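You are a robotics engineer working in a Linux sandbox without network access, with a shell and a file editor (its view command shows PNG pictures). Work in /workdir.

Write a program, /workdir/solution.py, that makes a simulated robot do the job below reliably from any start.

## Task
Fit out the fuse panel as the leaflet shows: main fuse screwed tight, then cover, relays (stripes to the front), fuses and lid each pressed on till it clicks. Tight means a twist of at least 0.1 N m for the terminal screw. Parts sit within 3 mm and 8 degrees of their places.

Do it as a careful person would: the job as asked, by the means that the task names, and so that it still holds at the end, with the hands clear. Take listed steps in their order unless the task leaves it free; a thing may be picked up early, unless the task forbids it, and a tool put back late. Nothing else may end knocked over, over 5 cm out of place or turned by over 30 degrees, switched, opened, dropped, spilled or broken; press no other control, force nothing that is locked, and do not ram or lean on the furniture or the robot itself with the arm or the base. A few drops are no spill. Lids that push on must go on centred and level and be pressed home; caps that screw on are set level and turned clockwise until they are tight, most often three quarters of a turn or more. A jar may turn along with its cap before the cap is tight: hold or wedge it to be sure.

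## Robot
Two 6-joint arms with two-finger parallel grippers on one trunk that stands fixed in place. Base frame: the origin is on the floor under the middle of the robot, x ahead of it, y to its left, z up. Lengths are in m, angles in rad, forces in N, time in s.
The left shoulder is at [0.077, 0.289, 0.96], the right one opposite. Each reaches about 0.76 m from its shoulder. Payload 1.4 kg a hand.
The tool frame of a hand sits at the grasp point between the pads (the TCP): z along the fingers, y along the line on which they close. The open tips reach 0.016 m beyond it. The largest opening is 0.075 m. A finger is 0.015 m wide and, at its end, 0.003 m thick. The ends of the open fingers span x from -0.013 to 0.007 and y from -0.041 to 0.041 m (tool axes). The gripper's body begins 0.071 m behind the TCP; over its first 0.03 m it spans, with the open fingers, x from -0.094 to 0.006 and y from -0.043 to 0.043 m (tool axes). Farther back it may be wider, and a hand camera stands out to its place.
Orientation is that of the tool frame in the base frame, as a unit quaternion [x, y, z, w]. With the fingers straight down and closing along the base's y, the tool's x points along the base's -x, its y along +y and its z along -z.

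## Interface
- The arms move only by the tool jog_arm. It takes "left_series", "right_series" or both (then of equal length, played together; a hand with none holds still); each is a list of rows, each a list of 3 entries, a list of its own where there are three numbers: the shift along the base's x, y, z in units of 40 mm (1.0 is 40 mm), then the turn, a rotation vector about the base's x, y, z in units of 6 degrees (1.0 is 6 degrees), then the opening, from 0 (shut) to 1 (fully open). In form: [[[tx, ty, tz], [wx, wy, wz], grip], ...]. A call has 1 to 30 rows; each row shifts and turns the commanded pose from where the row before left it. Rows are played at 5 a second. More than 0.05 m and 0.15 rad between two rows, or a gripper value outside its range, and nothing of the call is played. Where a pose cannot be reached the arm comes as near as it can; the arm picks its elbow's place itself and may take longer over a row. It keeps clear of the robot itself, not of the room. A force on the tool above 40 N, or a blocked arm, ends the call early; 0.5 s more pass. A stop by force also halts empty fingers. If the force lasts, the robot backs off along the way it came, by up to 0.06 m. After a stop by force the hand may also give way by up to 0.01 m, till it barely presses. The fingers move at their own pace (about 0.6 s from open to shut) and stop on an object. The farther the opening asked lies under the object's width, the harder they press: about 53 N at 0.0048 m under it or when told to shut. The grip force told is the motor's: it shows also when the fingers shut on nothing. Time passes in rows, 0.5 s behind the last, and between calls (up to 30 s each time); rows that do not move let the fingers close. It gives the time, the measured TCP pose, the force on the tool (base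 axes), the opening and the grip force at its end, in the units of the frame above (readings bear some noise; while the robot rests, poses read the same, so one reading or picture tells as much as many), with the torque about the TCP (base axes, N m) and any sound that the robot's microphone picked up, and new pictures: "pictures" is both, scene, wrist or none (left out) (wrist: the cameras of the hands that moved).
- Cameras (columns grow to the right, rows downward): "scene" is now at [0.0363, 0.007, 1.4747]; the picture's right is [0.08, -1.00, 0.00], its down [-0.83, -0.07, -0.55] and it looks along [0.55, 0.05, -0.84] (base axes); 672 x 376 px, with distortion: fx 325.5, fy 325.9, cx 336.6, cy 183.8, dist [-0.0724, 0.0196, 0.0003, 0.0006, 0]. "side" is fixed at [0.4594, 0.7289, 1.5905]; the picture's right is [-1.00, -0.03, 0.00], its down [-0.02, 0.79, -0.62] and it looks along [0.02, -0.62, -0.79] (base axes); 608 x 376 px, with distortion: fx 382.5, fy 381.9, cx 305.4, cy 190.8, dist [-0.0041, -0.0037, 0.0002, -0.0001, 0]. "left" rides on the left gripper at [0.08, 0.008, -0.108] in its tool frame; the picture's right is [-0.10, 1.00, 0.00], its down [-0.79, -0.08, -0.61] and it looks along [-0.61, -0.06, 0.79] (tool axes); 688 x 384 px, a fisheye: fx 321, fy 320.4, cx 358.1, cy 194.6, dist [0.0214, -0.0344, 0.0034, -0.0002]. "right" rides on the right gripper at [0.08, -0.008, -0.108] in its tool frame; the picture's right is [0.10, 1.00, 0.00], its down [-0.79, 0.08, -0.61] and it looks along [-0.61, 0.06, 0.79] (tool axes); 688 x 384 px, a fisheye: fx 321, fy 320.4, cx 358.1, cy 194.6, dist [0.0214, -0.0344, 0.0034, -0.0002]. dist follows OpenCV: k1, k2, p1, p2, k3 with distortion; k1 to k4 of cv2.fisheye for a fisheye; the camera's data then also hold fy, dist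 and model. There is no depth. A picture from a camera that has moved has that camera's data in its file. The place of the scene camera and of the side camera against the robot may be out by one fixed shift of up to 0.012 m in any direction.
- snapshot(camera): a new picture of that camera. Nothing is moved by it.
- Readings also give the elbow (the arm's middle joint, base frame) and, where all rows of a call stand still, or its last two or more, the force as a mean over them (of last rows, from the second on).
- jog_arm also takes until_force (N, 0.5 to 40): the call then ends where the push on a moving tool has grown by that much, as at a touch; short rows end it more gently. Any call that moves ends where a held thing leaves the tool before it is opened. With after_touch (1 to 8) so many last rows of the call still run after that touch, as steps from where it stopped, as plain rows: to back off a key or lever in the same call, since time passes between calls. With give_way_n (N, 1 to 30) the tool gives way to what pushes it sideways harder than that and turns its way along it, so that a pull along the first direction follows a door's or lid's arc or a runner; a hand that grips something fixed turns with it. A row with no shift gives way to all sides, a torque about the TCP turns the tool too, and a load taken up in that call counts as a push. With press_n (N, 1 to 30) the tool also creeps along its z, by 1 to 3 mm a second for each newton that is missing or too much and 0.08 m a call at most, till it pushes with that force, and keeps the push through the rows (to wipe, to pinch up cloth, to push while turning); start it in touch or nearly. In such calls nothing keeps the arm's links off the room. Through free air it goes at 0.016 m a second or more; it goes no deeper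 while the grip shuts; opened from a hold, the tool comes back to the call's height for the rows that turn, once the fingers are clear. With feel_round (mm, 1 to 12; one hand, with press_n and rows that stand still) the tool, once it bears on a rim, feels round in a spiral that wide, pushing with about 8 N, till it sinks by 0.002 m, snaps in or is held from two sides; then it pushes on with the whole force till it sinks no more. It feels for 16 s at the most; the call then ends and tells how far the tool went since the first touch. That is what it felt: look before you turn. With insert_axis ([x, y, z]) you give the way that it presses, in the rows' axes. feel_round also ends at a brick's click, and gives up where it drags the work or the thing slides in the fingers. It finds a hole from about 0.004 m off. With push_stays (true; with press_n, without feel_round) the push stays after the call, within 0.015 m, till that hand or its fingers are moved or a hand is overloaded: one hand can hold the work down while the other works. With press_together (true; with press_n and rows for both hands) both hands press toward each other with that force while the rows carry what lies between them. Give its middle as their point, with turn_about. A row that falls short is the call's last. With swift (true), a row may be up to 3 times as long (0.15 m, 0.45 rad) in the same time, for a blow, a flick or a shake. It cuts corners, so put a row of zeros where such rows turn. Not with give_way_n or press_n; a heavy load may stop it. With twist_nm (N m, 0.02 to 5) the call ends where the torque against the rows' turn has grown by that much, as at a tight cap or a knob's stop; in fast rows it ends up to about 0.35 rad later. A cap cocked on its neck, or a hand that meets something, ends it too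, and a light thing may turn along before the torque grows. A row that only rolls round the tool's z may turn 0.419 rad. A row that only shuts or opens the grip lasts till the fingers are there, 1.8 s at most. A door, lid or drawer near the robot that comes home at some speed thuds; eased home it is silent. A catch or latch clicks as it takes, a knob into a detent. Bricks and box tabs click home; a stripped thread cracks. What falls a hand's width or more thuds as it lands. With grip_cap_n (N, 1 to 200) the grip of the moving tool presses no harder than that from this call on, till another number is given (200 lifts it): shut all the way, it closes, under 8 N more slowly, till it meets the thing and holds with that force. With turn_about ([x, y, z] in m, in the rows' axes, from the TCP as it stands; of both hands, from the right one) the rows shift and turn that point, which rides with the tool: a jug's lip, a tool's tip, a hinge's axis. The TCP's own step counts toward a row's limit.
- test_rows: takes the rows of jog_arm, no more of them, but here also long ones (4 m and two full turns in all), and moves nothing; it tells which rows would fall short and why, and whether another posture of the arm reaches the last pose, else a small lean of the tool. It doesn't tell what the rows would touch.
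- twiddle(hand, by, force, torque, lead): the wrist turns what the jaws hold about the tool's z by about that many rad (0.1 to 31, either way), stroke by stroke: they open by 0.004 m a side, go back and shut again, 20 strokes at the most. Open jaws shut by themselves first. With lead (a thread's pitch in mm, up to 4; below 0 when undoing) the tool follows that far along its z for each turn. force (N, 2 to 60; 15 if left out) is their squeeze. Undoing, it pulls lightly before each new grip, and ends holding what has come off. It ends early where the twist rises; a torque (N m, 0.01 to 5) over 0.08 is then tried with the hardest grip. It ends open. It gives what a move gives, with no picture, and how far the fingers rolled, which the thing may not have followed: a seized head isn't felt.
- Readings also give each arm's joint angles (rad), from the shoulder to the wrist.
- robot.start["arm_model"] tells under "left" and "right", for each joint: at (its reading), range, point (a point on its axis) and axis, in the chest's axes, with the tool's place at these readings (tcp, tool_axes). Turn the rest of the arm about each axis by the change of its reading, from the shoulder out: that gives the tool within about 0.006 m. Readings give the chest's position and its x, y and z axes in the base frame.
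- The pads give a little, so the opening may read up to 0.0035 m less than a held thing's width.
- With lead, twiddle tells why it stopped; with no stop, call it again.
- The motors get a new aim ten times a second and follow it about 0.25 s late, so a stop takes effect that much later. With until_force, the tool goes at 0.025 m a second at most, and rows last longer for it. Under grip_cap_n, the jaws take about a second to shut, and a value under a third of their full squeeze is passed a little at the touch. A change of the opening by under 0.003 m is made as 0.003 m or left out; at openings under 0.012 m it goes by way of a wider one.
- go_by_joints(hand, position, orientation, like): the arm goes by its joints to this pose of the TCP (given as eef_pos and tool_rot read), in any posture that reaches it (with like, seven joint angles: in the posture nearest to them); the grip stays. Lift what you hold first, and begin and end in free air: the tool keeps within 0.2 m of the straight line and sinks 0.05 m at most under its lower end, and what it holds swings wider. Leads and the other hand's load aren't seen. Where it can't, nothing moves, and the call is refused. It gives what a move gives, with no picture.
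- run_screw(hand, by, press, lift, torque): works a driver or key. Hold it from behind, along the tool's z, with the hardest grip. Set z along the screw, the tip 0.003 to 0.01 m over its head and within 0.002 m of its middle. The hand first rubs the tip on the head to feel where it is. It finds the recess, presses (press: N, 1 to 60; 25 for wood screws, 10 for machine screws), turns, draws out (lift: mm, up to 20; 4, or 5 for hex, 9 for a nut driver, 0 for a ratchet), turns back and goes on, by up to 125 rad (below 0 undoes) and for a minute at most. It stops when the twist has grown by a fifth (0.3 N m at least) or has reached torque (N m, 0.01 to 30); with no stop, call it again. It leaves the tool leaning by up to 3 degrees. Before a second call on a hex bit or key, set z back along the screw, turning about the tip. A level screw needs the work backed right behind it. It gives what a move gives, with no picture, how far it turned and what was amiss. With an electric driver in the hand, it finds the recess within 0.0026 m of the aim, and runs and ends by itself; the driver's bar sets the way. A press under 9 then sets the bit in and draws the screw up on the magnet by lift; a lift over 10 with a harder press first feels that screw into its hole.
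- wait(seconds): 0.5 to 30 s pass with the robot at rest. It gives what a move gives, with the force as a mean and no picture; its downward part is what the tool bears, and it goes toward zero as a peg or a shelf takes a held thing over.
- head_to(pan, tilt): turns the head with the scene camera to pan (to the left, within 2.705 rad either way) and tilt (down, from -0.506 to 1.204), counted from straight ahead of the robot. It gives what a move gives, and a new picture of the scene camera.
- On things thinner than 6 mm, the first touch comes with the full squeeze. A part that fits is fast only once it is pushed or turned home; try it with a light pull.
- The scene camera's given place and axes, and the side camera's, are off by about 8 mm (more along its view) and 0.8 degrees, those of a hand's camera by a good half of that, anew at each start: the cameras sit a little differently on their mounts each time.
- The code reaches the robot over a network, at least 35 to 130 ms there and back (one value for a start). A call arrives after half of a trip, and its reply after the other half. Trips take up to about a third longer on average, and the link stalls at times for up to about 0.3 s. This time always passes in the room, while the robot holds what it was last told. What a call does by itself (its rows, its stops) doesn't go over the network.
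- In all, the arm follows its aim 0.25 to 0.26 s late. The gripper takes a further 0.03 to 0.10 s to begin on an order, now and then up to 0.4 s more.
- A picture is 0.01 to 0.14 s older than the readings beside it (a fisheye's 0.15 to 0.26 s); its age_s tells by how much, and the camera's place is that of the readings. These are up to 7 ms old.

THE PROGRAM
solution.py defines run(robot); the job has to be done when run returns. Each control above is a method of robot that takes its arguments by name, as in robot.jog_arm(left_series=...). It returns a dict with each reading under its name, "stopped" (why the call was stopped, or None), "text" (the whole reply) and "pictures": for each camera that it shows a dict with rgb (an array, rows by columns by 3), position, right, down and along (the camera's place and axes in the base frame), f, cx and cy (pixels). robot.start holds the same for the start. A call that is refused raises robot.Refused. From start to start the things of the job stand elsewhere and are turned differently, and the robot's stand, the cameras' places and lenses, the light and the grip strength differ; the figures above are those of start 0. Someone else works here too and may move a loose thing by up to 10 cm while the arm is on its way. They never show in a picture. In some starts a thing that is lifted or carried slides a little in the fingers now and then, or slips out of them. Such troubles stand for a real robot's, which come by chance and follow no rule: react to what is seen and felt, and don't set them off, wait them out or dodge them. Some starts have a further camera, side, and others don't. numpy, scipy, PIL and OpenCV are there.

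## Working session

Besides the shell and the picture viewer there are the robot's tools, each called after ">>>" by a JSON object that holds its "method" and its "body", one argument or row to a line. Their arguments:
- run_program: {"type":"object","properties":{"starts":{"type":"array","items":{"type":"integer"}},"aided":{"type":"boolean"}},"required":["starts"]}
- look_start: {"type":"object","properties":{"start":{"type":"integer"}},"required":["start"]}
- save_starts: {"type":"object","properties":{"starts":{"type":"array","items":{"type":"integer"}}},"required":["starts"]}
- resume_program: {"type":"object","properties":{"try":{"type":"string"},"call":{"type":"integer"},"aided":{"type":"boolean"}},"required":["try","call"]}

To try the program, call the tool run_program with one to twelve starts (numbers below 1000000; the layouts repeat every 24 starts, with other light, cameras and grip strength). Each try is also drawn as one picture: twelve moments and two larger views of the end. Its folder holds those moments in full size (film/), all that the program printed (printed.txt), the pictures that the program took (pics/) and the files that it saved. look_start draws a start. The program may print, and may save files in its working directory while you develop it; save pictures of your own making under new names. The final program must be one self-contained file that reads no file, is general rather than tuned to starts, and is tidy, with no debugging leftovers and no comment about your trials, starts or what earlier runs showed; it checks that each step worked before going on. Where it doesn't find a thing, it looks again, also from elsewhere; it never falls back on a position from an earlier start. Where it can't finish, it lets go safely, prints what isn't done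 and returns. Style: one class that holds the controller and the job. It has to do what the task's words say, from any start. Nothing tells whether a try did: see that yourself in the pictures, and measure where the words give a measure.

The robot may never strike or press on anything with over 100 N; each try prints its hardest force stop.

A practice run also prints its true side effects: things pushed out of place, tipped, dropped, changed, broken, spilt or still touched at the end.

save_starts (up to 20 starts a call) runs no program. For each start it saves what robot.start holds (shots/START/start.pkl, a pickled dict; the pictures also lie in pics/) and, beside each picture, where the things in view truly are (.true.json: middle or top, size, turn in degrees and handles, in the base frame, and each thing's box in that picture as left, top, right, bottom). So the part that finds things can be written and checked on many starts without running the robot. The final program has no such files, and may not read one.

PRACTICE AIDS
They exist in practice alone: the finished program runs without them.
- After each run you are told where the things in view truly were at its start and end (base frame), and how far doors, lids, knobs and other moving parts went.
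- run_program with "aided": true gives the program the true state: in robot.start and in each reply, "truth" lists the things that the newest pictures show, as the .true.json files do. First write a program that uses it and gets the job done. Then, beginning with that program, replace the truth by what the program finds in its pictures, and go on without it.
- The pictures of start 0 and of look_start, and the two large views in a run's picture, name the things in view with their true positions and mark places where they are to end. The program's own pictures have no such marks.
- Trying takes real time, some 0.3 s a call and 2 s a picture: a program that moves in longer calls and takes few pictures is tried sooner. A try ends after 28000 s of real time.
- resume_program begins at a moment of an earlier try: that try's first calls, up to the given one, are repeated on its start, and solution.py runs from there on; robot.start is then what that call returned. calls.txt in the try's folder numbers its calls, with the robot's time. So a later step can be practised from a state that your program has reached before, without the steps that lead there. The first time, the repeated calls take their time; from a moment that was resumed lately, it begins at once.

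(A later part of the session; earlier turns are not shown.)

```bash
cd /workdir; cat dev/core.py
```

```text
from types import SimpleNamespace

import cv2
import numpy as np
from scipy.spatial import ConvexHull
from scipy.spatial.transform import Rotation

MM = 1e-3
DEG = np.pi / 180
TABLE = 0.740
SIDE = {"right": 1, "left": -1}


# ---------------------------------------------------------------- rigid motions
def turn(vector):
    return cv2.Rodrigues(np.asarray(vector, float))[0]


def frame(position=(0, 0, 0), rotation=None):
    pose = np.eye(4)
    pose[:3, 3] = position
    if rotation is not None:
        pose[:3, :3] = rotation
    return pose


def flat(x=0.0, y=0.0, z=0.0, yaw=0.0):
    return frame((x, y, z), turn((0, 0, yaw)))


def inverse(pose):
    return frame(-pose[:3, :3].T @ pose[:3, 3], pose[:3, :3].T)


def carry(pose, points):
    return np.asarray(points, float) @ pose[:3, :3].T + pose[:3, 3]


def yaw_of(pose):
    return np.arctan2(pose[1, 0] - pose[0, 1], pose[0, 0] + pose[1, 1])


def wrap(angle, period=2 * np.pi):
    return (angle + period / 2) % period - period / 2


def nudged(pose, step):
    """The pose shifted by step[:3] and turned about its own origin by step[3:], in base axes."""
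    return frame(pose[:3, 3] + step[:3], turn(step[3:]) @ pose[:3, :3])


def gap(start, end):
    """The step that nudges start into end."""
    rotation = Rotation.from_matrix(end[:3, :3] @ start[:3, :3].T).as_rotvec()
    return np.r_[end[:3, 3] - start[:3, 3], rotation]


def lever(origin, point):
    """Turns a nudge about origin into the same motion as a nudge about point."""
    matrix = np.eye(6)
    matrix[:3, 3:] = np.cross(np.eye(3), point - origin).T
    return matrix


def spread(shift, angle, axes=np.eye(3)):
    """The covariance of a nudge, from its sizes in mm and degrees along the given axes."""
    both = np.kron(np.eye(2), axes)
    return both @ np.diag(np.r_[np.ones(3) * shift * MM, np.ones(3) * angle * DEG] ** 2) @ both.T


def raised(pose, height):
    return flat(z=height) @ pose


def leaning(position, yaw=0.0, tilt=0.0):
    """A tool pose with a level closing line whose fingers lean by tilt toward the heading yaw."""
    return frame(position, turn((0, 0, yaw)) @ turn((0, np.pi - tilt, 0)))


# ---------------------------------------------------------------- the arm
UPPER_ARM, FOREARM, FOREARM_BEND, WRIST = 0.264, 0.25224, 0.2402, 0.0739
SHOULDER_OUT, TCP_IN_WRIST = 0.02, np.array([0.0442, 0.0, 0.1664])
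JOINT_LOW = np.array([-2.5, -1.5, 0.42, -1.45, 0.1, -2.0])
JOINT_HIGH = np.array([2.9, 2.0, 3.0, 1.45, 3.04, 2.0])


def arm_base(hand):
    return np.array([0.06, -0.3 * SIDE[hand], 0.96])


def arm_chain(hand, q):
    """The tool pose, and a point and the axis of each of the six joints."""
    side = SIDE[hand]
    swing = turn((0, 0, side * q[0]))
    pitches = np.array([q[1], q[1] + q[2] - FOREARM_BEND, q[1] + q[2] + q[3]])
    links = np.c_[np.sin(pitches), np.zeros(3), np.cos(pitches)] * [[UPPER_ARM], [FOREARM], [WRIST]]
    points = np.cumsum(np.vstack([(0, 0, 0), (SHOULDER_OUT, 0, 0), links, (0, 0, 0)]), axis=0)
    points = points @ swing.T + arm_base(hand)
    wrist = swing @ turn((0, pitches[2], 0))
    tool = wrist @ turn((side * (q[4] - np.pi / 2), 0, 0)) @ turn((0, 0, side * q[5]))
    axes = np.array([(0, 0, side), *[swing[:, 1]] * 3, side * wrist[:, 0], side * tool[:, 2]])
    return frame(points[5] + tool @ TCP_IN_WRIST, tool), points, axes


def arm_joints(hand, pose):
    """The joint angles for a tool pose. Beyond the arm's reach the elbow's angle falls under its limit."""
    side = SIDE[hand]
    wrist = pose[:3, 3] - pose[:3, :3] @ TCP_IN_WRIST - arm_base(hand)
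    swing = np.arctan2(wrist[1], wrist[0])
    tool = turn((0, 0, -swing)) @ pose[:3, :3]
    pitch = np.arctan2(tool[0, 2], tool[2, 2]) % (2 * np.pi)
    out = np.hypot(wrist[0], wrist[1]) - SHOULDER_OUT - WRIST * np.sin(pitch)
    up = wrist[2] - WRIST * np.cos(pitch)
    cosine = (out ** 2 + up ** 2 - UPPER_ARM ** 2 - FOREARM ** 2) / (2 * UPPER_ARM * FOREARM)
    bend = np.arccos(np.clip(cosine, -1, 1)) - max(cosine - 1, 0)
    shoulder = np.arctan2(out, up) - np.arctan2(FOREARM * np.sin(bend), UPPER_ARM + FOREARM * np.cos(bend))
    elbow = bend + FOREARM_BEND
    return np.array([side * swing, shoulder, elbow, pitch - shoulder - elbow,
                     np.pi / 2 - side * np.arcsin(np.clip(tool[1, 2], -1, 1)),
                     side * np.arctan2(tool[1, 0], tool[1, 1])])


def joint_margin(hand, pose):
    """How far, in rad, the joint that is nearest to its limit is from it."""
    q = arm_joints(hand, pose)
    return min((q - JOINT_LOW).min(), (JOINT_HIGH - q).min())


def gravity_torques(pose, points, axes):
    centres = np.array([(points[1] + points[2]) / 2, (points[2] + points[3]) / 2, (points[3] + points[4]) / 2,
                        points[4], points[5] + 0.07 * pose[:3, 2]])
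    masses = np.triu(np.tile([1.4, 1.0, 0.45, 0.4, 0.7], (6, 1)), -1)
    levers = masses @ centres - masses.sum(1)[:, None] * points
    return 9.81 * (levers[:, 0] * axes[:, 1] - levers[:, 1] * axes[:, 0])


# What may be amiss between an arm's readings and its true pose: the shift and turn of its foot,
# the zero of each joint, and the sag of each joint per N m.
ARM_DOUBT = np.r_[[15 * MM] * 3, 0.3 * DEG, 0.3 * DEG, 1.0 * DEG,
                  np.array([1.0, 1.0, 1.0, 2.5, 2.0, 1.5]) * DEG, 1e-6, 0.001, 0.002, 0.008, 0.02, 1e-6]
ARM_GUESS = np.r_[np.zeros(12), 0, 0.0005, 0.0005, 0.008, 0.02, 0]


def true_tool(hand, read, errors):
    q = arm_joints(hand, read)
    pose, points, axes = arm_chain(hand, q)
    bent = arm_chain(hand, q + errors[6:12] + errors[12:18] * gravity_torques(pose, points, axes))[0]
    foot = frame(arm_base(hand))
    return nudged(foot, errors[:6]) @ inverse(foot) @ bent @ inverse(pose) @ read


# ---------------------------------------------------------------- cameras
def make_view(picture):
    axes = np.array([picture["right"], picture["down"], picture["along"]], float).T
    left, _, right = np.linalg.svd(axes)
    return SimpleNamespace(rgb=picture["rgb"].astype(np.float32), pose=frame(picture["position"], left @ right),
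                           focal=np.array([picture["f"], picture["fy"]]), dist=np.array(picture["dist"], float),
                           centre=np.array([picture["cx"], picture["cy"]]), fisheye=picture["model"] == "fisheye",
                           blockers=[])


def project(view, points):
    local = (points - view.pose[:3, 3]) @ view.pose[:3, :3]
    k = view.dist
    radius = np.hypot(local[..., 0], local[..., 1]) + 1e-12
    if view.fisheye:
        angle = np.minimum(np.arctan2(radius, local[..., 2]), 1.5)
        square = angle ** 2
        scale = angle * (1 + square * (k[0] + square * (k[1] + square * (k[2] + square * k[3])))) / radius
    else:
        tangent = np.minimum(radius / np.maximum(local[..., 2], 1e-6), 2.0)
        square = tangent ** 2
        scale = tangent * (1 + square * (k[0] + square * (k[1] + square * k[4]))) / radius
    return local[..., :2] * scale[..., None] * view.focal + view.centre


def in_picture(view, pixels, border=4):
    size = np.array(view.rgb.shape[1::-1])
    inside = np.all((pixels > border) & (pixels < size - 1 - border), axis=-1)
    if view.fisheye:
        inside &= np.linalg.norm((pixels - view.centre) / view.focal, axis=-1) < 0.98
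    return inside


def sample(image, pixels):
    pixels = pixels.astype(np.float32)
    return cv2.remap(image, pixels[..., 0], pixels[..., 1], cv2.INTER_LINEAR, borderMode=cv2.BORDER_REPLICATE)


# ---------------------------------------------------------------- models made of boxes
def box(x, y, z):
    """Corner to corner, from ranges in mm; a single number is a width about zero."""
    return np.array([(-v / 2, v / 2) if np.isscalar(v) else v for v in (x, y, z)], float).T * MM


def solid(pose, corners):
    """A box as the planes [normal, offset] that bound it."""
    normals = np.vstack([-pose[:3, :3].T, pose[:3, :3].T])
    return np.c_[normals, np.r_[-corners[0], corners[1]] + normals @ pose[:3, 3]]


def hidden(eye, points, solids, slack=0.6 * MM):
    """Which points lie behind one of the convex solids, seen from eye."""
    rays = points - eye
    end = 1 - slack / np.linalg.norm(rays, axis=1)
    covered = np.zeros(len(points), bool)
    for planes in solids:
        speed = rays @ planes[:, :3].T
        when = (planes[:, 3] - planes[:, :3] @ eye) / np.where(np.abs(speed) < 1e-12, 1e-12, speed)
        enter = np.where(speed < 0, when, 0).max(1)
        leave = np.where(speed >= 0, when, np.inf).min(1)
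        covered |= (enter < leave) & (enter < end)
    return covered


def line_marks(start, end, inward=(0, 0, 0), step=2 * MM, trim=0.8 * MM):
    """Rows of [point, tangent, direction to the darker side or zeros] along an edge."""
    length = np.linalg.norm(end - start)
    tangent = (end - start) / length
    count = int(np.clip((length - 2 * trim) / step, 1, 24))
    along = trim + (np.arange(count) + 0.5) / count * (length - 2 * trim)
    return np.c_[start + along[:, None] * tangent, np.tile(np.r_[tangent, inward], (count, 1))]


def box_marks(corners, foot=True):
    marks = []
    for axis in range(3):
        for first in (0, 1):
            for second in (0, 1):
                start = corners[0].copy()
                start[(axis + 1) % 3] = corners[first, (axis + 1) % 3]
                start[(axis + 2) % 3] = corners[second, (axis + 2) % 3]
                end = start.copy()
                end[axis] = corners[1, axis]
                if foot or end[2] > corners[0, 2]:
                    marks.append(line_marks(start, end))
    return np.vstack(marks)


def patch_marks(corners, dark=1):
    """The rim of a level rectangle that is darker (or, with -1, lighter) than what is round it."""
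    (x0, y0, _), (x1, y1, z) = corners
    rim = np.array([(x0, y0, z), (x1, y0, z), (x1, y1, z), (x0, y1, z)])
    inward = dark * np.array([(0, 1, 0), (-1, 0, 0), (0, -1, 0), (1, 0, 0)])
    return np.vstack([line_marks(rim[i], rim[(i + 1) % 4], inward[i], trim=0.5 * MM) for i in range(4)])


def ring_marks(x, y, z, radius, dark=1, count=12):
    angles = np.arange(count) * 2 * np.pi / count
    out = np.c_[np.cos(angles), np.sin(angles), np.zeros(count)]
    return np.c_[(np.array([x, y, z]) + radius * out) * MM, np.cross((0, 0, 1), out), -dark * out]


def painted(colour, corners, counts=(4, 2, 2), weight=1.0, inset=1.2 * MM):
    """Spots (colour, point, weight) spread through a box."""
    inset = np.minimum(inset, (corners[1] - corners[0]) / 2)
    lines = [np.linspace(high, low, n) for low, high, n in zip(corners[0] + inset, corners[1] - inset, counts)]
    points = np.stack(np.meshgrid(*lines), axis=-1).reshape(-1, 3)
    return [(colour, point, weight / len(points)) for point in points]


def model(boxes=(), marks=(), plain=(), spots=()):
    """Boxes whose edges show, further marks, boxes that only fill space, and spots of colour."""
    rows = [box_marks(corners) for corners in boxes] + list(marks)
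    return SimpleNamespace(marks=np.vstack(rows + [np.zeros((0, 9))]), spots=list(spots),
                           boxes=[(np.eye(4), corners) for corners in (*boxes, *plain)])


def joined(*placed):
    """One model from (pose, model) pairs."""
    marks = [np.c_[carry(pose, part.marks[:, :3]), part.marks[:, 3:6] @ pose[:3, :3].T,
                   part.marks[:, 6:] @ pose[:3, :3].T] for pose, part in placed]
    boxes = [(pose @ inner, corners) for pose, part in placed for inner, corners in part.boxes]
    spots = [(colour, carry(pose, point), weight) for pose, part in placed for colour, point, weight in part.spots]
    return SimpleNamespace(marks=np.vstack(marks), boxes=boxes, spots=spots)


def solids_of(part, pose, shrink=0.0):
    return [solid(pose @ inner, corners + [[shrink], [-shrink]]) for inner, corners in part.boxes]


def visible_marks(view, part, pose, blockers=()):
    points = carry(pose, part.marks[:, :3])
    shown = in_picture(view, project(view, points))
    solids = solids_of(part, pose, 0.1 * MM) + list(view.blockers) + list(blockers)
    shown[shown] = ~hidden(view.pose[:3, 3], points[shown], solids)
    return part.marks[shown]


def edge_profiles(view, marks, pose, reach):
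    """Across each mark: its pixel, its normal in the picture, and how much like an edge each half pixel is."""
    points = carry(pose, marks[:, :3])
    pixels = project(view, points)
    along = project(view, points + 1e-4 * marks[:, 3:6] @ pose[:3, :3].T) - pixels
    along /= np.linalg.norm(along, axis=1)[:, None] + 1e-12
    normals = along[:, ::-1] * [1, -1]
    darker = np.sign(((project(view, points + 1e-4 * marks[:, 6:] @ pose[:3, :3].T) - pixels) * normals).sum(1))
    offsets = np.arange(-2 * reach - 2, 2 * reach + 3) / 2
    line = pixels[:, None] + offsets[:, None] * normals[:, None]
    colours = sum(sample(view.rgb, line + shift * along[:, None]) for shift in (-1.2, 0, 1.2)) / 3
    change = (colours[:, 4:] - colours[:, :-4]) / (0.5 * (colours[:, 4:] + colours[:, :-4]).mean(2)[..., None] + 25)
    strength = np.where(darker[:, None] == 0, np.sqrt((change ** 2).mean(2)),
                        np.maximum(-darker[:, None] * change.mean(2), 0))
    return pixels, normals, offsets[2:-2], strength


def pixel_slopes(view, marks, pose, normals):
    """How each mark moves along its normal with each of the six components of a nudge."""
    points = carry(pose, marks[:, :3])
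    pixels = project(view, points)
    slopes = np.stack([((project(view, points + 1e-5 * axis) - pixels) * normals).sum(1) / 1e-5
                       for axis in np.eye(3)], axis=1)
    return np.c_[slopes, np.cross(points - pose[:3, 3], slopes)]


def fit_edges(view, part, prior, doubt, blockers=(), start=None, reaches=(5, 4, 3, 2, 2)):
    """The pose near prior (doubt: its 6 x 6 covariance) at which the model's edges lie on the picture's."""
    pose = prior if start is None else start
    stiffness = np.linalg.inv(doubt)
    result = SimpleNamespace(pose=pose, match=0.0, count=0, information=np.zeros((6, 6)))
    for reach in reaches:
        marks = visible_marks(view, part, pose, blockers)
        if len(marks) < 6:
            return result
        _, normals, offsets, strength = edge_profiles(view, marks, pose, reach)
        peaks = (strength[:, 1:-1] >= strength[:, :-2]) & (strength[:, 1:-1] > strength[:, 2:])
        liking = peaks * np.sqrt(strength[:, 1:-1]) * np.exp(-0.5 * (offsets[1:-1] / (0.8 * reach)) ** 2)
        best, rows = liking.argmax(1) + 1, np.arange(len(marks))
        before, top, after = (strength[rows, best + k] for k in (-1, 0, 1))
        found = offsets[best] + 0.25 * (before - after) / np.minimum(before - 2 * top + after, -1e-9)
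        trust = peaks.any(1) * np.clip((top - 0.03) / 0.12, 0, 1)
        slopes = pixel_slopes(view, marks, pose, normals)
        step, off_prior = np.zeros(6), gap(pose, prior)
        for width in (reach, reach / 2, reach / 4, reach / 4):
            weights = trust / (1 + ((found - slopes @ step) / width) ** 2) ** 2
            information = slopes.T @ (slopes * weights[:, None])
            step = np.linalg.solve(information + stiffness, slopes.T @ (weights * found) + stiffness @ off_prior)
        pose = nudged(pose, step)
        agree = (trust > 0.15) & (np.abs(found - slopes @ step) < 0.8)
        result = SimpleNamespace(pose=pose, match=agree.mean(), count=int(agree.sum()), information=information)
    return result


# ---------------------------------------------------------------- finding things by colour
# Hue and its width in degrees, then the ranges of saturation and brightness, all against the table's colour.
COLOURS = {
    "red": (31, 13, 0.35, 9, 0.15, 9), "orange": (57, 11, 0.45, 9, 0.2, 9), "yellow": (80, 12, 0.25, 9, 0.2, 9),
    "green": (148, 35, 0.2, 9, 0.1, 9), "blue": (-102, 20, 0.25, 9, 0.15, 9), "purple": (-52, 28, 0.18, 9, 0.15, 9),
    "brown": (42, 20, 0.09, 0.7, 0.1, 0.85), "wood": (59, 22, 0.08, 0.42, 0.45, 9),
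    "white": (-105, 60, 0.035, 0.22, 0.9, 9), "grey": (-105, 35, 0.07, 0.28, 0.75, 9),
    "slate": (-105, 45, 0.05, 0.3, 0.12, 0.72), "dark": (0, 1e4, -1, 0.45, 0.01, 0.66),
    "tint": (-120, 80, 0.008, 0.075, 0.6, 1.15), "table": (0, 1e4, -1, 0.04, 0.75, 1.35),
}


def table_colour(view):
    grid = np.stack(np.meshgrid(np.arange(0.3, 0.9, 0.01), np.arange(-0.55, 0.55, 0.01), TABLE), axis=-1)[:, :, 0]
    pixels = project(view, grid)
    colours = sample(view.rgb, pixels)[in_picture(view, pixels)] + 1
    green, blue = colours[:, 1] / colours[:, 0], colours[:, 2] / colours[:, 0]
    beige = (colours[:, 0] > 70) & (green > 0.83) & (green < 1.06) & (blue / green > 0.72) & (blue / green < 0.93)
    return np.median(colours[beige], axis=0) if beige.sum() > 20 else np.array([165.0, 152.0, 127.0])


def likeness(view, colour, rgb=None):
    """How well, from 0 to 1, each pixel of the picture (or each of the given colours) has the named colour."""
    ratio = ((view.rgb if rgb is None else rgb) + 2) / table_colour(view).astype(np.float32)
    red, green, blue = np.moveaxis(ratio, -1, 0) / ratio.sum(-1)
    across, up = 1.5 * (red - green), 0.866 * (red + green - 2 * blue)
    hue, width, low, high, dim, bright = COLOURS[colour]
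    strength, light = np.hypot(across, up), ratio.max(-1)
    inside = np.minimum.reduce([(strength - low) / (0.4 * abs(low)), (high - strength) / (0.4 * high),
                                (light - dim) / (0.3 * dim), (bright - light) / (0.3 * bright)])
    return np.clip(inside + 0.5, 0, 1) * np.exp(-(wrap(np.arctan2(up, across) / DEG - hue, 360) / width) ** 4)


def search(view, part, around, span, yaws, cell):
    """The level pose within span of around at which the part's spots meet their colours best, and how well."""
    radius = int(max(np.hypot(*point[:2]) for _, point, _ in part.spots) / cell) + 1
    steps = (np.ones(2) * span / cell).astype(int)
    xs, ys = (around[k, 3] + cell * np.arange(-n - radius, n + radius + 1) for k, n in enumerate(steps))
    spots = [(colour, round(point[2] + around[2, 3], 3), point, weight) for colour, point, weight in part.spots]
    images = {colour: likeness(view, colour).astype(np.float32) for colour in {spot[0] for spot in spots}}
    maps = {}
    for height in {spot[1] for spot in spots}:
        grid = np.stack(np.meshgrid(xs, ys, height, indexing="ij"), axis=-1)[:, :, 0]
        pixels = project(view, grid)
        seen = in_picture(view, pixels) & (sample(view.shade, pixels) < 0.5)
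        for colour in {spot[0] for spot in spots if spot[1] == height}:
            maps[colour, height] = np.where(seen, sample(images[colour], pixels), np.float32(0.3))
    best, pose = -1.0, around
    for yaw in yaws:
        score, rotation = np.zeros(2 * steps + 1, np.float32), turn((0, 0, yaw))
        for colour, height, point, weight in spots:
            i, j = radius + np.round(rotation[:2] @ point / cell).astype(int)
            score += np.float32(weight) * maps[colour, height][i:i + score.shape[0], j:j + score.shape[1]]
        score = cv2.GaussianBlur(score, (0, 0), 0.8)
        if score.max() > best:
            i, j = np.unravel_index(score.argmax(), score.shape)
            best, pose = score.max(), flat(xs[radius + i], ys[radius + j], around[2, 3], yaw)
    return pose, best / sum(spot[3] for spot in spots)


# ---------------------------------------------------------------- the hand
FULL_OPENING = 75 * MM
FINGER_PROFILE = [(16, -6, 2.7), (-11, -33, 7.4), (-45, -67, 21.5), (-60, -82, 25.0)]  # z, far x, thickness


def finger_corners(opening, side, levels):
    return np.array([(x, side * (opening / MM / 2 + y), z) for z, far, thick in levels
                     for x in (6, far) for y in (0, thick)]) * MM


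def finger_model(opening):
    """The outline of the fingers as the hand's camera sees it."""
    marks = []
    for side in (1, -1):
        tip, knee, shoulder, inner, heel, back = (
            np.array([x, side * (opening / MM / 2 + y), z]) * MM for x, y, z in
            ((6, 2.64, 16), (6, 7.35, -10.95), (6, 21.5, -45), (6, 0, 16), (-6, 0, 16), (-46, 1.75, -30)))
        marks += [line_marks(tip, knee, (0, -side, 0), 1.5 * MM, 1.5 * MM),
                  line_marks(knee, shoulder, (0, -side, 0), trim=1.5 * MM),
                  line_marks(heel, back, (0, side, 0), trim=2 * MM),
                  line_marks(inner, heel, (0, side, 0), 1.5 * MM, 1.5 * MM),
                  line_marks(inner, tip, (0, 0, -1), 0.6 * MM, 0.5 * MM)]
    return model(marks=marks)


def hand_hulls(opening):
    """The corners of the convex pieces that make up the fingers and the gripper's body."""
    fingers = [finger_corners(opening, side, FINGER_PROFILE[k:k + 2]) for side in (1, -1) for k in range(3)]
    return fingers + [np.array([(x, y, z) for x in (-94, 10) for y in (-62, 62) for z in (-101, -57)]) * MM]


def hull_solid(points, grown=0.0):
    planes = np.unique(ConvexHull(points).equations.round(6), axis=0)
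    return np.c_[planes[:, :3], grown - planes[:, 3]]


def hand_points(opening):
    """Points all over the fingers, the gripper, the wrist and the camera, and the room that each of them wants."""
    points = []
    for z in (16, 14, 12, 9, 6, 2, -3, -11, -22, -34, -45, -60):
        far, thick = (np.interp(-z, [-row[0] for row in FINGER_PROFILE], [row[k] for row in FINGER_PROFILE]) for k in (1, 2))
        points += [(x, side * (opening / MM / 2 + y), z) for side in (1, -1) for x in np.linspace(far, 6, 6)
                   for y in (0, thick)]
    points += [(x, y, z) for x in np.linspace(-94, 10, 5) for y in np.linspace(-62, 62, 6) for z in (-60, -100)]
    points += [(-44 + 46 * np.cos(a), 46 * np.sin(a), z) for a in np.arange(8) * np.pi / 4 for z in (-135, -170, -205)]
    points += [(x, y, z) for x in (72, 86, 100) for y in (-22, 0, 22) for z in (-102, -116, -130)]
    points += [(x, 0, -120) for x in (20, 35, 50, 65)]
    points = np.array(points) * MM
    return points, np.clip((-points[:, 2] - 10 * MM) * 0.08, 0, 7 * MM)


def box_points(part):
    return np.array([carry(inner, point) for inner, corners in part.boxes
                     for _, point, _ in painted(None, corners, np.ceil((corners[1] - corners[0]) / 0.02).astype(int) + 1, inset=0)])


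def distances(points, boxes):
    """How far each point is from the table and the nearest of the (pose, corners) boxes; below zero inside."""
    poses, corners = (np.array(column) for column in zip(*boxes))
    local = np.einsum("bpi,bij->bpj", points - poses[:, None, :3, 3], poses[:, :3, :3])
    outside = np.maximum(corners[:, None, 0] - local, local - corners[:, None, 1])
    away = np.linalg.norm(np.maximum(outside, 0), axis=2) + np.minimum(outside.max(2), 0)
    return np.minimum(away.min(0), points[:, 2] - TABLE)


def straight(start, end, step=0.03, angle=0.12):
    change = gap(start, end)
    count = int(max(np.linalg.norm(change[:3]) / step, np.linalg.norm(change[3:]) / angle)) + 1
    return [nudged(start, change * k / count) for k in range(1, count + 1)]


def within_limits(hand, pose):
    return np.clip(arm_joints(hand, pose), JOINT_LOW + 0.03, JOINT_HIGH - 0.03)


def swept(hand, start, end):
    """The poses, a row apart, on the way along which all joints turn evenly."""
    first, last = within_limits(hand, start), within_limits(hand, end)
    for count in range(1, 200):
        poses = [arm_chain(hand, first + (last - first) * k / count)[0] for k in range(count + 1)]
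        steps = np.array([gap(a, b) for a, b in zip(poses, poses[1:])])
        if np.linalg.norm(steps[:, :3], axis=1).max() < 0.036 and np.linalg.norm(steps[:, 3:], axis=1).max() < 0.125:
            return poses[1:]
```

```bash
cd /workdir; cat dev/models.py; cat dev/ctl.py
```

```text
from core import *


# ---------------------------------------------------------------- the things of the job (sizes in mm)
PLATE = TABLE + 28 * MM


def panel_model():
    marks = [patch_marks(box((x + dx - 4.1, x + dx + 4.1), (y - 0.9, y + 0.9), 0))
             for y in (112, 81, 50, 19) for x in (24, -24) for dx in (8.2, -8.2)]
    marks += [patch_marks(box((x + dx - a, x + dx + a), (y + dy - b, y + dy + b), 0))
              for y in (-24, -70) for x in (24, -24)
              for dx, dy, a, b in ((7.9, 0, 0.9, 3.3), (-8, 0, 3.3, 0.9), (0, 8.4, 3.3, 0.9), (0, -8.4, 3.3, 0.9))]
    posts = [box(x, (-123.8, -102.1), (0, 14.3)) for x in ((15.9, 36.8), (-36.8, -15.9))]
    rims = [box(sorted(side * np.array(x)), y, (14.4, 17)) for side in (1, -1) for x, y in
            (((15.9, 36.8), (-123.8, -121.4)), ((15.9, 36.8), (-104.5, -102.1)), ((34.4, 36.8), (-123.8, -102.1)))]
    spots = painted("grey", box(100, (-98, 132), 0), (4, 9, 1), 2) + painted("dark", box(115, 279, (-9, -9)), (2, 9, 1))
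    spots += painted("dark", box(90, 279, (-9, -9)), (4, 2, 1))
    spots += [spot for post in posts for spot in painted("yellow", post, (2, 2, 2), 0.5, 4 * MM)]
    return model([box(117.4, 281.2, (-28.1, -8.4)), *posts], marks + [patch_marks(box(104, 268, 0), -1)],
                 [box(104, 268, (-8.4, 0)), *rims], spots)


def rack_model(length):
    top = box(99.5, length - 10, (12, 26))
    return model([box(109.3, length, (0, 12)), top],
                 spots=painted("wood", top, (2, 6, 1), 1, 2 * MM) + painted("wood", top, (5, 2, 1), 1, 2 * MM))


def fuse_model(colour):
    body = box(27.2, 7.6, (0, 19.8))
    return model([body, box(28.8, 8.7, (19.8, 21.8))], plain=[box(24.4, 1, (-12.5, 0))],
                 spots=painted(colour, box(27.2, 7.6, (1, 21.8)), (3, 2, 2), 0.5))


def relay_model(colour):
    body = box(27.5, 27.5, (1.3, 26))
    return model([body], [patch_marks(box((-11.8, -7.4), 23.2, (26, 26)))], [box(22, 18, (-11, 1.3))],
                 painted(colour, box((-6, 13), 26, (26, 26)), (3, 3, 1)))


def main_fuse_model():
    body = box(27.8, 18.6, (-3.6, 10))
    return model([body, box((13.9, 34), 16.2, (0, 1)), box((-34, -13.9), 16.2, (0, 1))],
                 [ring_marks(x, 0, 1, 3.3, 0) for x in (25.5, -25.5)], spots=painted("purple", body, (4, 3, 2), 2))


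def tray_model():
    board = box(89.6, (-80, 29.5), (0, 12))
    rests = [box(x, 27.4, (12, 20)) for x in ((16.1, 23.7), (-23.7, -16.1))]
    return model([board, box(79.2, (-71.9, -44.1), (12, 17.8)), *rests],
                 spots=painted("wood", board, (2, 6, 1), 1, 2 * MM) + painted("wood", board, (5, 2, 1), 1, 2 * MM))


def screw_model():
    return model(plain=[box(9, 9, (0, 4.5)), box(5, 5, (-11.5, 0))])


def cover_model():
    body = box(81, 28.8, (0, 29.3))
    return model([body], spots=painted("red", body, (6, 3, 2)))


def lid_model():
    handle = box(12.3, 69.4, (46.3, 63.9))
    spots = painted("slate", box(12.3, 69.4, (60, 60)), (2, 6, 1), 2) + painted("tint", box(0, 110, (60, 60)), (1, 2, 1))
    spots += painted("tint", box(90, 240, (46, 46)), (4, 6, 1)) + painted("table", box(170, 330, (25, 25)), (2, 5, 1))
    return model([handle], [box_marks(box(111, 275, (0, 46.3)))], spots=spots)


def driver_model():
    return model(plain=[box(50, 50, (0, 40)), box(40, 40, (40, 104))],
                 spots=painted("red", box(16, 16, (98, 98)), (3, 3, 1), 2) + painted("dark", box(34, 34, (5, 32)), (3, 3, 2)))


def leaflet_model():
    sheet = joined((frame(rotation=turn((0, 22 * DEG, 0))), model(plain=[box((0, 60), 440, (0, 340))])))
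    sheet.spots = painted("white", box((5, 5), 410, 0), (1, 12, 1)) + painted("table", box((-12, -12), 410, 0), (1, 12, 1))
    sheet.spots += painted("white", box((20, 70), 415, 0), (3, 2, 1), 0.5) + painted("table", box((0, 50), 480, 0), (3, 2, 1), 0.5)
    return sheet
from models import *

CAMERA_MOUNT = {"right": frame((0.0800, -0.0077, -0.1070), turn((-0.534, -0.484, 1.4157))),
                "left": frame((0.0800, 0.0078, -0.1060), turn((-0.496, -0.547, 1.6020)))}
JITTER = spread(0.8, 0.17)
FUSE_RACK = (("orange", "green", "orange", "yellow"), ("yellow", "blue", "green", "red"))
RELAY_RACK = (("white", "blue"), ("white", "brown"))


class Trouble(Exception):
    pass


class Base:
    def __init__(self, robot):
        self.robot = robot
        self.now = robot.start
        self.grip = {hand: 1.0 for hand in SIDE}
        self.errors = {hand: ARM_GUESS.copy() for hand in SIDE}
        self.doubt = {hand: np.diag(ARM_DOUBT ** 2) for hand in SIDE}
        self.local = {hand: np.eye(4) for hand in SIDE}
        self.mount = dict(CAMERA_MOUNT)
        self.things = {}
        self.add("panel", panel_model(), at=flat(z=PLATE))
        for name, part in (("fuse rack", rack_model(159.3)), ("relay rack", rack_model(119.6)), ("tray", tray_model()),
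                           ("cover", cover_model()), ("lid", lid_model()), ("screwdriver", driver_model()),
                           ("leaflet", leaflet_model())):
            self.add(name, part, at=flat(z=TABLE))
        self.add("main fuse", main_fuse_model(), "tray", flat(0, 0, 20 * MM))
        for k, x in enumerate((22, -22)):
            self.add(f"screw {k}", screw_model(), "tray", flat(x * MM, -58 * MM, 23.5 * MM))
        for r, row in enumerate(FUSE_RACK):
            for c, colour in enumerate(row):
                self.add(f"fuse {r}{c}", fuse_model(colour), "fuse rack", flat(0.024 - 0.048 * r, 0.054 - 0.036 * c, 0.026))
        for r, row in enumerate(RELAY_RACK):
            for c, colour in enumerate(row):
                self.add(f"relay {r}{c}", relay_model(colour), "relay rack", flat(0.026 - 0.052 * r, 0.03 - 0.06 * c, 0.026, c * (2 * r - 1) * np.pi / 2))

    def note(self, *words):
        pass

    # ------------------------------------------------------------ what is where
    def add(self, name, part, on=None, at=None):
        self.things[name] = SimpleNamespace(name=name, model=part, on=on, at=at)

    def pose(self, name):
        if name is None or name in SIDE:
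            return np.eye(4) if name is None else self.tool(name)
        return self.pose(self.things[name].on) @ self.things[name].at

    def root(self, name):
        on = self.things[name].on
        return name if on is None or on in SIDE else self.root(on)

    def attach(self, name, on, pose=None):
        thing = self.things[name]
        thing.on, thing.at = on, inverse(self.pose(on)) @ (self.pose(name) if pose is None else pose)

    def assembly(self, name, without=()):
        return joined((np.eye(4), self.things[name].model), *[(thing.at, self.assembly(thing.name, without))
                      for thing in self.things.values() if thing.on == name and thing.name not in without])

    def held(self, hand):
        return next((thing for thing in self.things.values() if thing.on == hand), None)

    def obstacles(self, without=()):
        boxes = [(self.pose(name) @ inner, corners) for name, thing in self.things.items()
                 if thing.on not in SIDE and name not in without for inner, corners in thing.model.boxes]
        if self.things["lid"].on not in SIDE and "lid" not in without:
            boxes.append((self.pose("lid"), box(111, 275, (0, 46.3))))
        return boxes

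    # ------------------------------------------------------------ the arms
    def reading(self, hand):
        return frame(self.now[f"{hand}_eef_pos"], Rotation.from_quat(self.now[f"{hand}_tool_rot"]).as_matrix())

    def opening(self, hand):
        return self.now[f"{hand}_opening"]

    def tool(self, hand):
        return self.local[hand] @ true_tool(hand, self.reading(hand), self.errors[hand])

    def as_read(self, hand, goal):
        """What the arm reads when its tool is truly at goal."""
        goal = read = inverse(self.local[hand]) @ goal
        for _ in range(4):
            read = nudged(read, gap(true_tool(hand, read, self.errors[hand]), goal))
        return read

    def play(self, hand, poses, still=0, grips=None, **options):
        """Takes the hand from where it is through poses (as read), one a row."""
        poses = [self.reading(hand), *poses]
        steps = [gap(a, b) for a, b in zip(poses, poses[1:])] + [np.zeros(6)] * still
        grips = grips or [self.grip[hand]] * len(steps)
        rows = [[(step[:3] / 0.04).tolist(), (step[3:] / (6 * DEG)).tolist(), float(grip)] for step, grip in zip(steps, grips)]
        self.grip[hand] = grips[-1]
        pictures = {"pictures": options.pop("pictures")} if "pictures" in options else {}
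        while rows:
            batch, rows = rows[:30], rows[30:]
            self.now = self.robot.jog_arm(**{f"{hand}_series": batch}, **options, **({} if rows else pictures))
            if self.now["stopped"]:
                break
        return self.now["stopped"]

    def set_opening(self, hand, opening):
        self.grip[hand] = float(np.clip(opening / FULL_OPENING, 0, 1))
        self.play(hand, [], 2)

    def move(self, hand, goal, step=0.02, **options):
        return self.play(hand, straight(self.reading(hand), self.as_read(hand, goal), step), **options)

    def settle(self, hand, goal, within=0.3 * MM, tries=6):
        """Repeats the last bit of a move, which the joints' friction leaves undone."""
        tip = np.array([0, 0, 0.016])
        for _ in range(tries):
            miss = gap(self.tool(hand) @ frame(tip), goal @ frame(tip))
            self.note("settle", miss[:3] / MM, miss[3:] / DEG)
            if np.linalg.norm(miss[:3]) < within and np.linalg.norm(miss[3:]) < within * 25:
                return True
            self.move(hand, goal)
        return False

    def clearance(self, hand, tools, opening, boxes, load=None):
        points, room = hand_points(opening)
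        if load is not None:
            extra = carry(load.at, box_points(load.model))
            points, room = np.vstack([points, extra]), np.r_[room, np.zeros(len(extra))]
        return min((distances(carry(tool, points), boxes) - room).min() for tool in tools)

    def travel(self, hand, goal):
        """Goes to goal over the top of whatever is in the way."""
        start, end, boxes = self.reading(hand), self.as_read(hand, goal), self.obstacles()
        best = None
        for lift in (0, 0.015, 0.03, 0.05, 0.075, 0.1, 0.13):
            height = min(start[2, 3], end[2, 3]) + lift
            up, down = (raised(pose, max(height - pose[2, 3], 0)) for pose in (start, end))
            across = swept(hand, up, down)
            truly = [true_tool(hand, pose, self.errors[hand]) for pose in across]
            tools = [pose for a, b in zip(truly, truly[1:]) for pose in straight(a, b, 0.012)] or truly
            room = self.clearance(hand, tools, max(self.opening(hand), self.grip[hand] * FULL_OPENING), boxes, self.held(hand))
            if best is None or room > best[0]:
                best = room, straight(start, up) * (up[2, 3] > start[2, 3]) + across + straight(down, end) * (down[2, 3] > end[2, 3])
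            if room > 0.02:
                break
        self.note("travel room", best[0] / MM, "lift", lift)
        path = [start]
        for pose in best[1]:
            path += straight(path[-1], arm_chain(hand, within_limits(hand, pose))[0], 0.045, 0.14)
        if self.play(hand, path[1:]):
            raise Trouble(f"the {hand} arm was stopped on its way: {self.now['stopped']}")

    def park(self, hand):
        goal = leaning((0.25, -0.47 * SIDE[hand], 0.97))
        self.travel(hand, goal)

    # ------------------------------------------------------------ seeing
    def wrist_view(self, hand):
        self.play(hand, [], 1, pictures="wrist")
        view = make_view(self.now["pictures"][hand])
        view.hand, view.read, view.opening = hand, self.reading(hand), self.opening(hand)
        self.aim_view(view, self.tool(hand))
        hulls = hand_hulls(view.opening)
        view.shade = np.zeros(view.rgb.shape[:2], np.float32)
        for hull in hulls:
            self.shade(view, carry(self.tool(hand), hull))
        return view

    def aim_view(self, view, tool):
        view.pose = tool @ self.mount[view.hand]
        view.blockers = [hull_solid(carry(tool, hull), 0.8 * MM) for hull in hand_hulls(view.opening)]

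    def shade(self, view, points):
        middles = (points[:, None] + points[None]).reshape(-1, 3) / 2
        cv2.fillConvexPoly(view.shade, cv2.convexHull(np.round(project(view, middles)).astype(np.int32)), 1.0)

    def find_mount(self, hand):
        """Finds where the hand's camera truly sits, from the outline of the fingers in its pictures."""
        tool, doubt, found = np.eye(4), spread(6, 0.5), 0
        for opening in (0.075, 0.04, 0.02, 0.06, 0.03):
            self.set_opening(hand, opening)
            view = self.wrist_view(hand)
            view.pose, view.blockers = CAMERA_MOUNT[hand], []
            shifts = [(0, 0, 0)] if found else [(0, 0, 0), *(np.vstack([np.eye(3), -np.eye(3)]) * 7 * MM)]
            fits = [fit_edges(view, finger_model(view.opening), tool, doubt, start=frame(shift) @ tool,
                              reaches=(4, 3, 2, 2) if found else (14, 10, 7, 5, 3, 2, 2)) for shift in shifts]
            fit = max(fits, key=lambda fit: fit.match)
            self.note("mount", hand, fit.match, gap(np.eye(4), fit.pose) / MM)
            if fit.match > 0.65:
                tool, doubt, found = fit.pose, np.linalg.inv(np.linalg.inv(doubt) + fit.information), found + 1
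            if found == 2:
                self.mount[hand] = inverse(tool) @ CAMERA_MOUNT[hand]
                return
        raise Trouble(f"the {hand} camera does not show the fingers")

    def survey(self):
        self.now = self.robot.head_to(pan=0.0, tilt=0.95)
        view = make_view(self.now["pictures"]["scene"])
        view.shade = np.zeros(view.rgb.shape[:2], np.float32)
        for name in ("panel", "leaflet", "screwdriver", "fuse rack", "relay rack", "tray", "cover", "lid"):
            thing, part = self.things[name], self.assembly(name)
            yaws = np.arange(-30, 31, 2) if name in ("panel", "leaflet") else np.arange(-180, 180, 6)
            pose, score = search(view, part, flat(0.58, 0, thing.at[2, 3]), np.array([0.33, 0.56]), yaws * DEG, 3 * MM)
            self.note("survey", name, pose[:2, 3], yaw_of(pose) / DEG, score)
            thing.at = pose
            for inner, corners in part.boxes:
                self.shade(view, carry(pose @ inner, np.array(np.meshgrid(*corners.T)).reshape(3, -1).T))

    def blockers(self, without):
        return [planes for name, thing in self.things.items() if name not in without and self.root(name) not in without
                and name not in ("leaflet",) for planes in solids_of(thing.model, self.pose(name), -0.5 * MM)]

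    def locate(self, view, name, without=(), span=None):
        """Fits a thing that stands on the table to a hand's picture, and learns from it how the arm errs."""
        hand, thing, part = view.hand, self.things[name], self.assembly(name, without)
        errors, before = self.errors[hand], self.local[hand]
        self.local[hand] = np.eye(4)
        tool = true_tool(hand, view.read, errors)
        self.aim_view(view, tool)
        slopes = np.array([gap(tool, true_tool(hand, view.read, errors + 1e-6 * row)) / 1e-6 for row in np.eye(len(errors))]).T
        blockers = self.blockers([name]) + [planes for other in without for planes in solids_of(self.things[other].model, self.pose(other), -1 * MM)]
        starts = [(thing.at, (5, 4, 3, 2, 2))]
        if span:
            yaws = yaw_of(thing.at) + (np.arange(-6, 7, 2) if name == "panel" else np.arange(-45, 46, 5)) * DEG
            for height in (-0.012, 0, 0.012) if name == "panel" else (0,):
                starts.append((search(view, part, raised(thing.at, height), span, yaws, 2 * MM)[0], (12, 9, 6, 4, 3, 2, 2)))
        best = None
        for start, reaches in starts:
            prior = thing.at if name == "panel" else start
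            over = lever(tool[:3, 3], prior[:3, 3])
            doubt = over @ (slopes @ self.doubt[hand] @ slopes.T + JITTER) @ over.T
            if name != "panel":
                doubt += spread(np.array([6, 6, 0.2]), np.array([0.1, 0.1, 4]))
            fit = fit_edges(view, part, prior, doubt, blockers, start, reaches)
            if best is None or fit.count * fit.match > best[0].count * best[0].match:
                best = fit, prior, over, doubt
        fit, prior, over, doubt = best
        self.note("locate", name, fit.match, fit.count, gap(thing.at, fit.pose)[:3] / MM, gap(thing.at, fit.pose)[3:] / DEG)
        self.shown(view, part, fit.pose, blockers)
        if fit.match < 0.5 or fit.count < 30:
            self.local[hand] = before
            self.aim_view(view, self.tool(hand))
            return False
        gain = self.doubt[hand] @ (over @ slopes).T @ np.linalg.inv(doubt)
        self.errors[hand] = errors - gain @ gap(prior, fit.pose)
        self.doubt[hand] = self.doubt[hand] - gain @ (doubt - np.linalg.inv(np.linalg.inv(doubt) + fit.information)) @ gain.T
        seen = true_tool(hand, view.read, self.errors[hand]) @ inverse(tool) @ fit.pose
        if name != "panel":
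            thing.at = flat(seen[0, 3], seen[1, 3], thing.at[2, 3], yaw_of(seen))
        self.local[hand] = thing.at @ inverse(seen)
        self.aim_view(view, self.tool(hand))
        return True

    def shown(self, view, part, pose, blockers=()):
        pass

    def reachable(self, hand, goal):
        return joint_margin(hand, self.as_read(hand, goal))

    def learn_arm(self, hand):
        """Looks at the panel from a few sides."""
        panel, side, learnt = self.pose("panel"), SIDE[hand], 0
        for x, y, z, heading, tilt in ((-30, 20, 140, 10, 10), (-10, 40, 90, 45, 25), (-10, 60, 70, -25, 30), (0, 20, 60, 20, 45),
                                       (-60, 0, 170, 0, 15), (-40, 80, 110, 30, 20), (-20, 0, 100, 0, 30)):
            place = carry(panel, np.array([x, -side * y, z]) * MM)
            goal = next((pose for pose in (leaning(place, side * heading * DEG, (tilt + more) * DEG) for more in range(0, 40, 5))
                         if self.reachable(hand, pose) > 0.1), None)
            if goal is None:
                continue
            self.travel(hand, goal)
            learnt += self.locate(self.wrist_view(hand), "panel", span=0.05 if learnt < 2 else None)
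            if learnt == 4:
                return
        raise Trouble(f"the {hand} camera does not find the panel")
```

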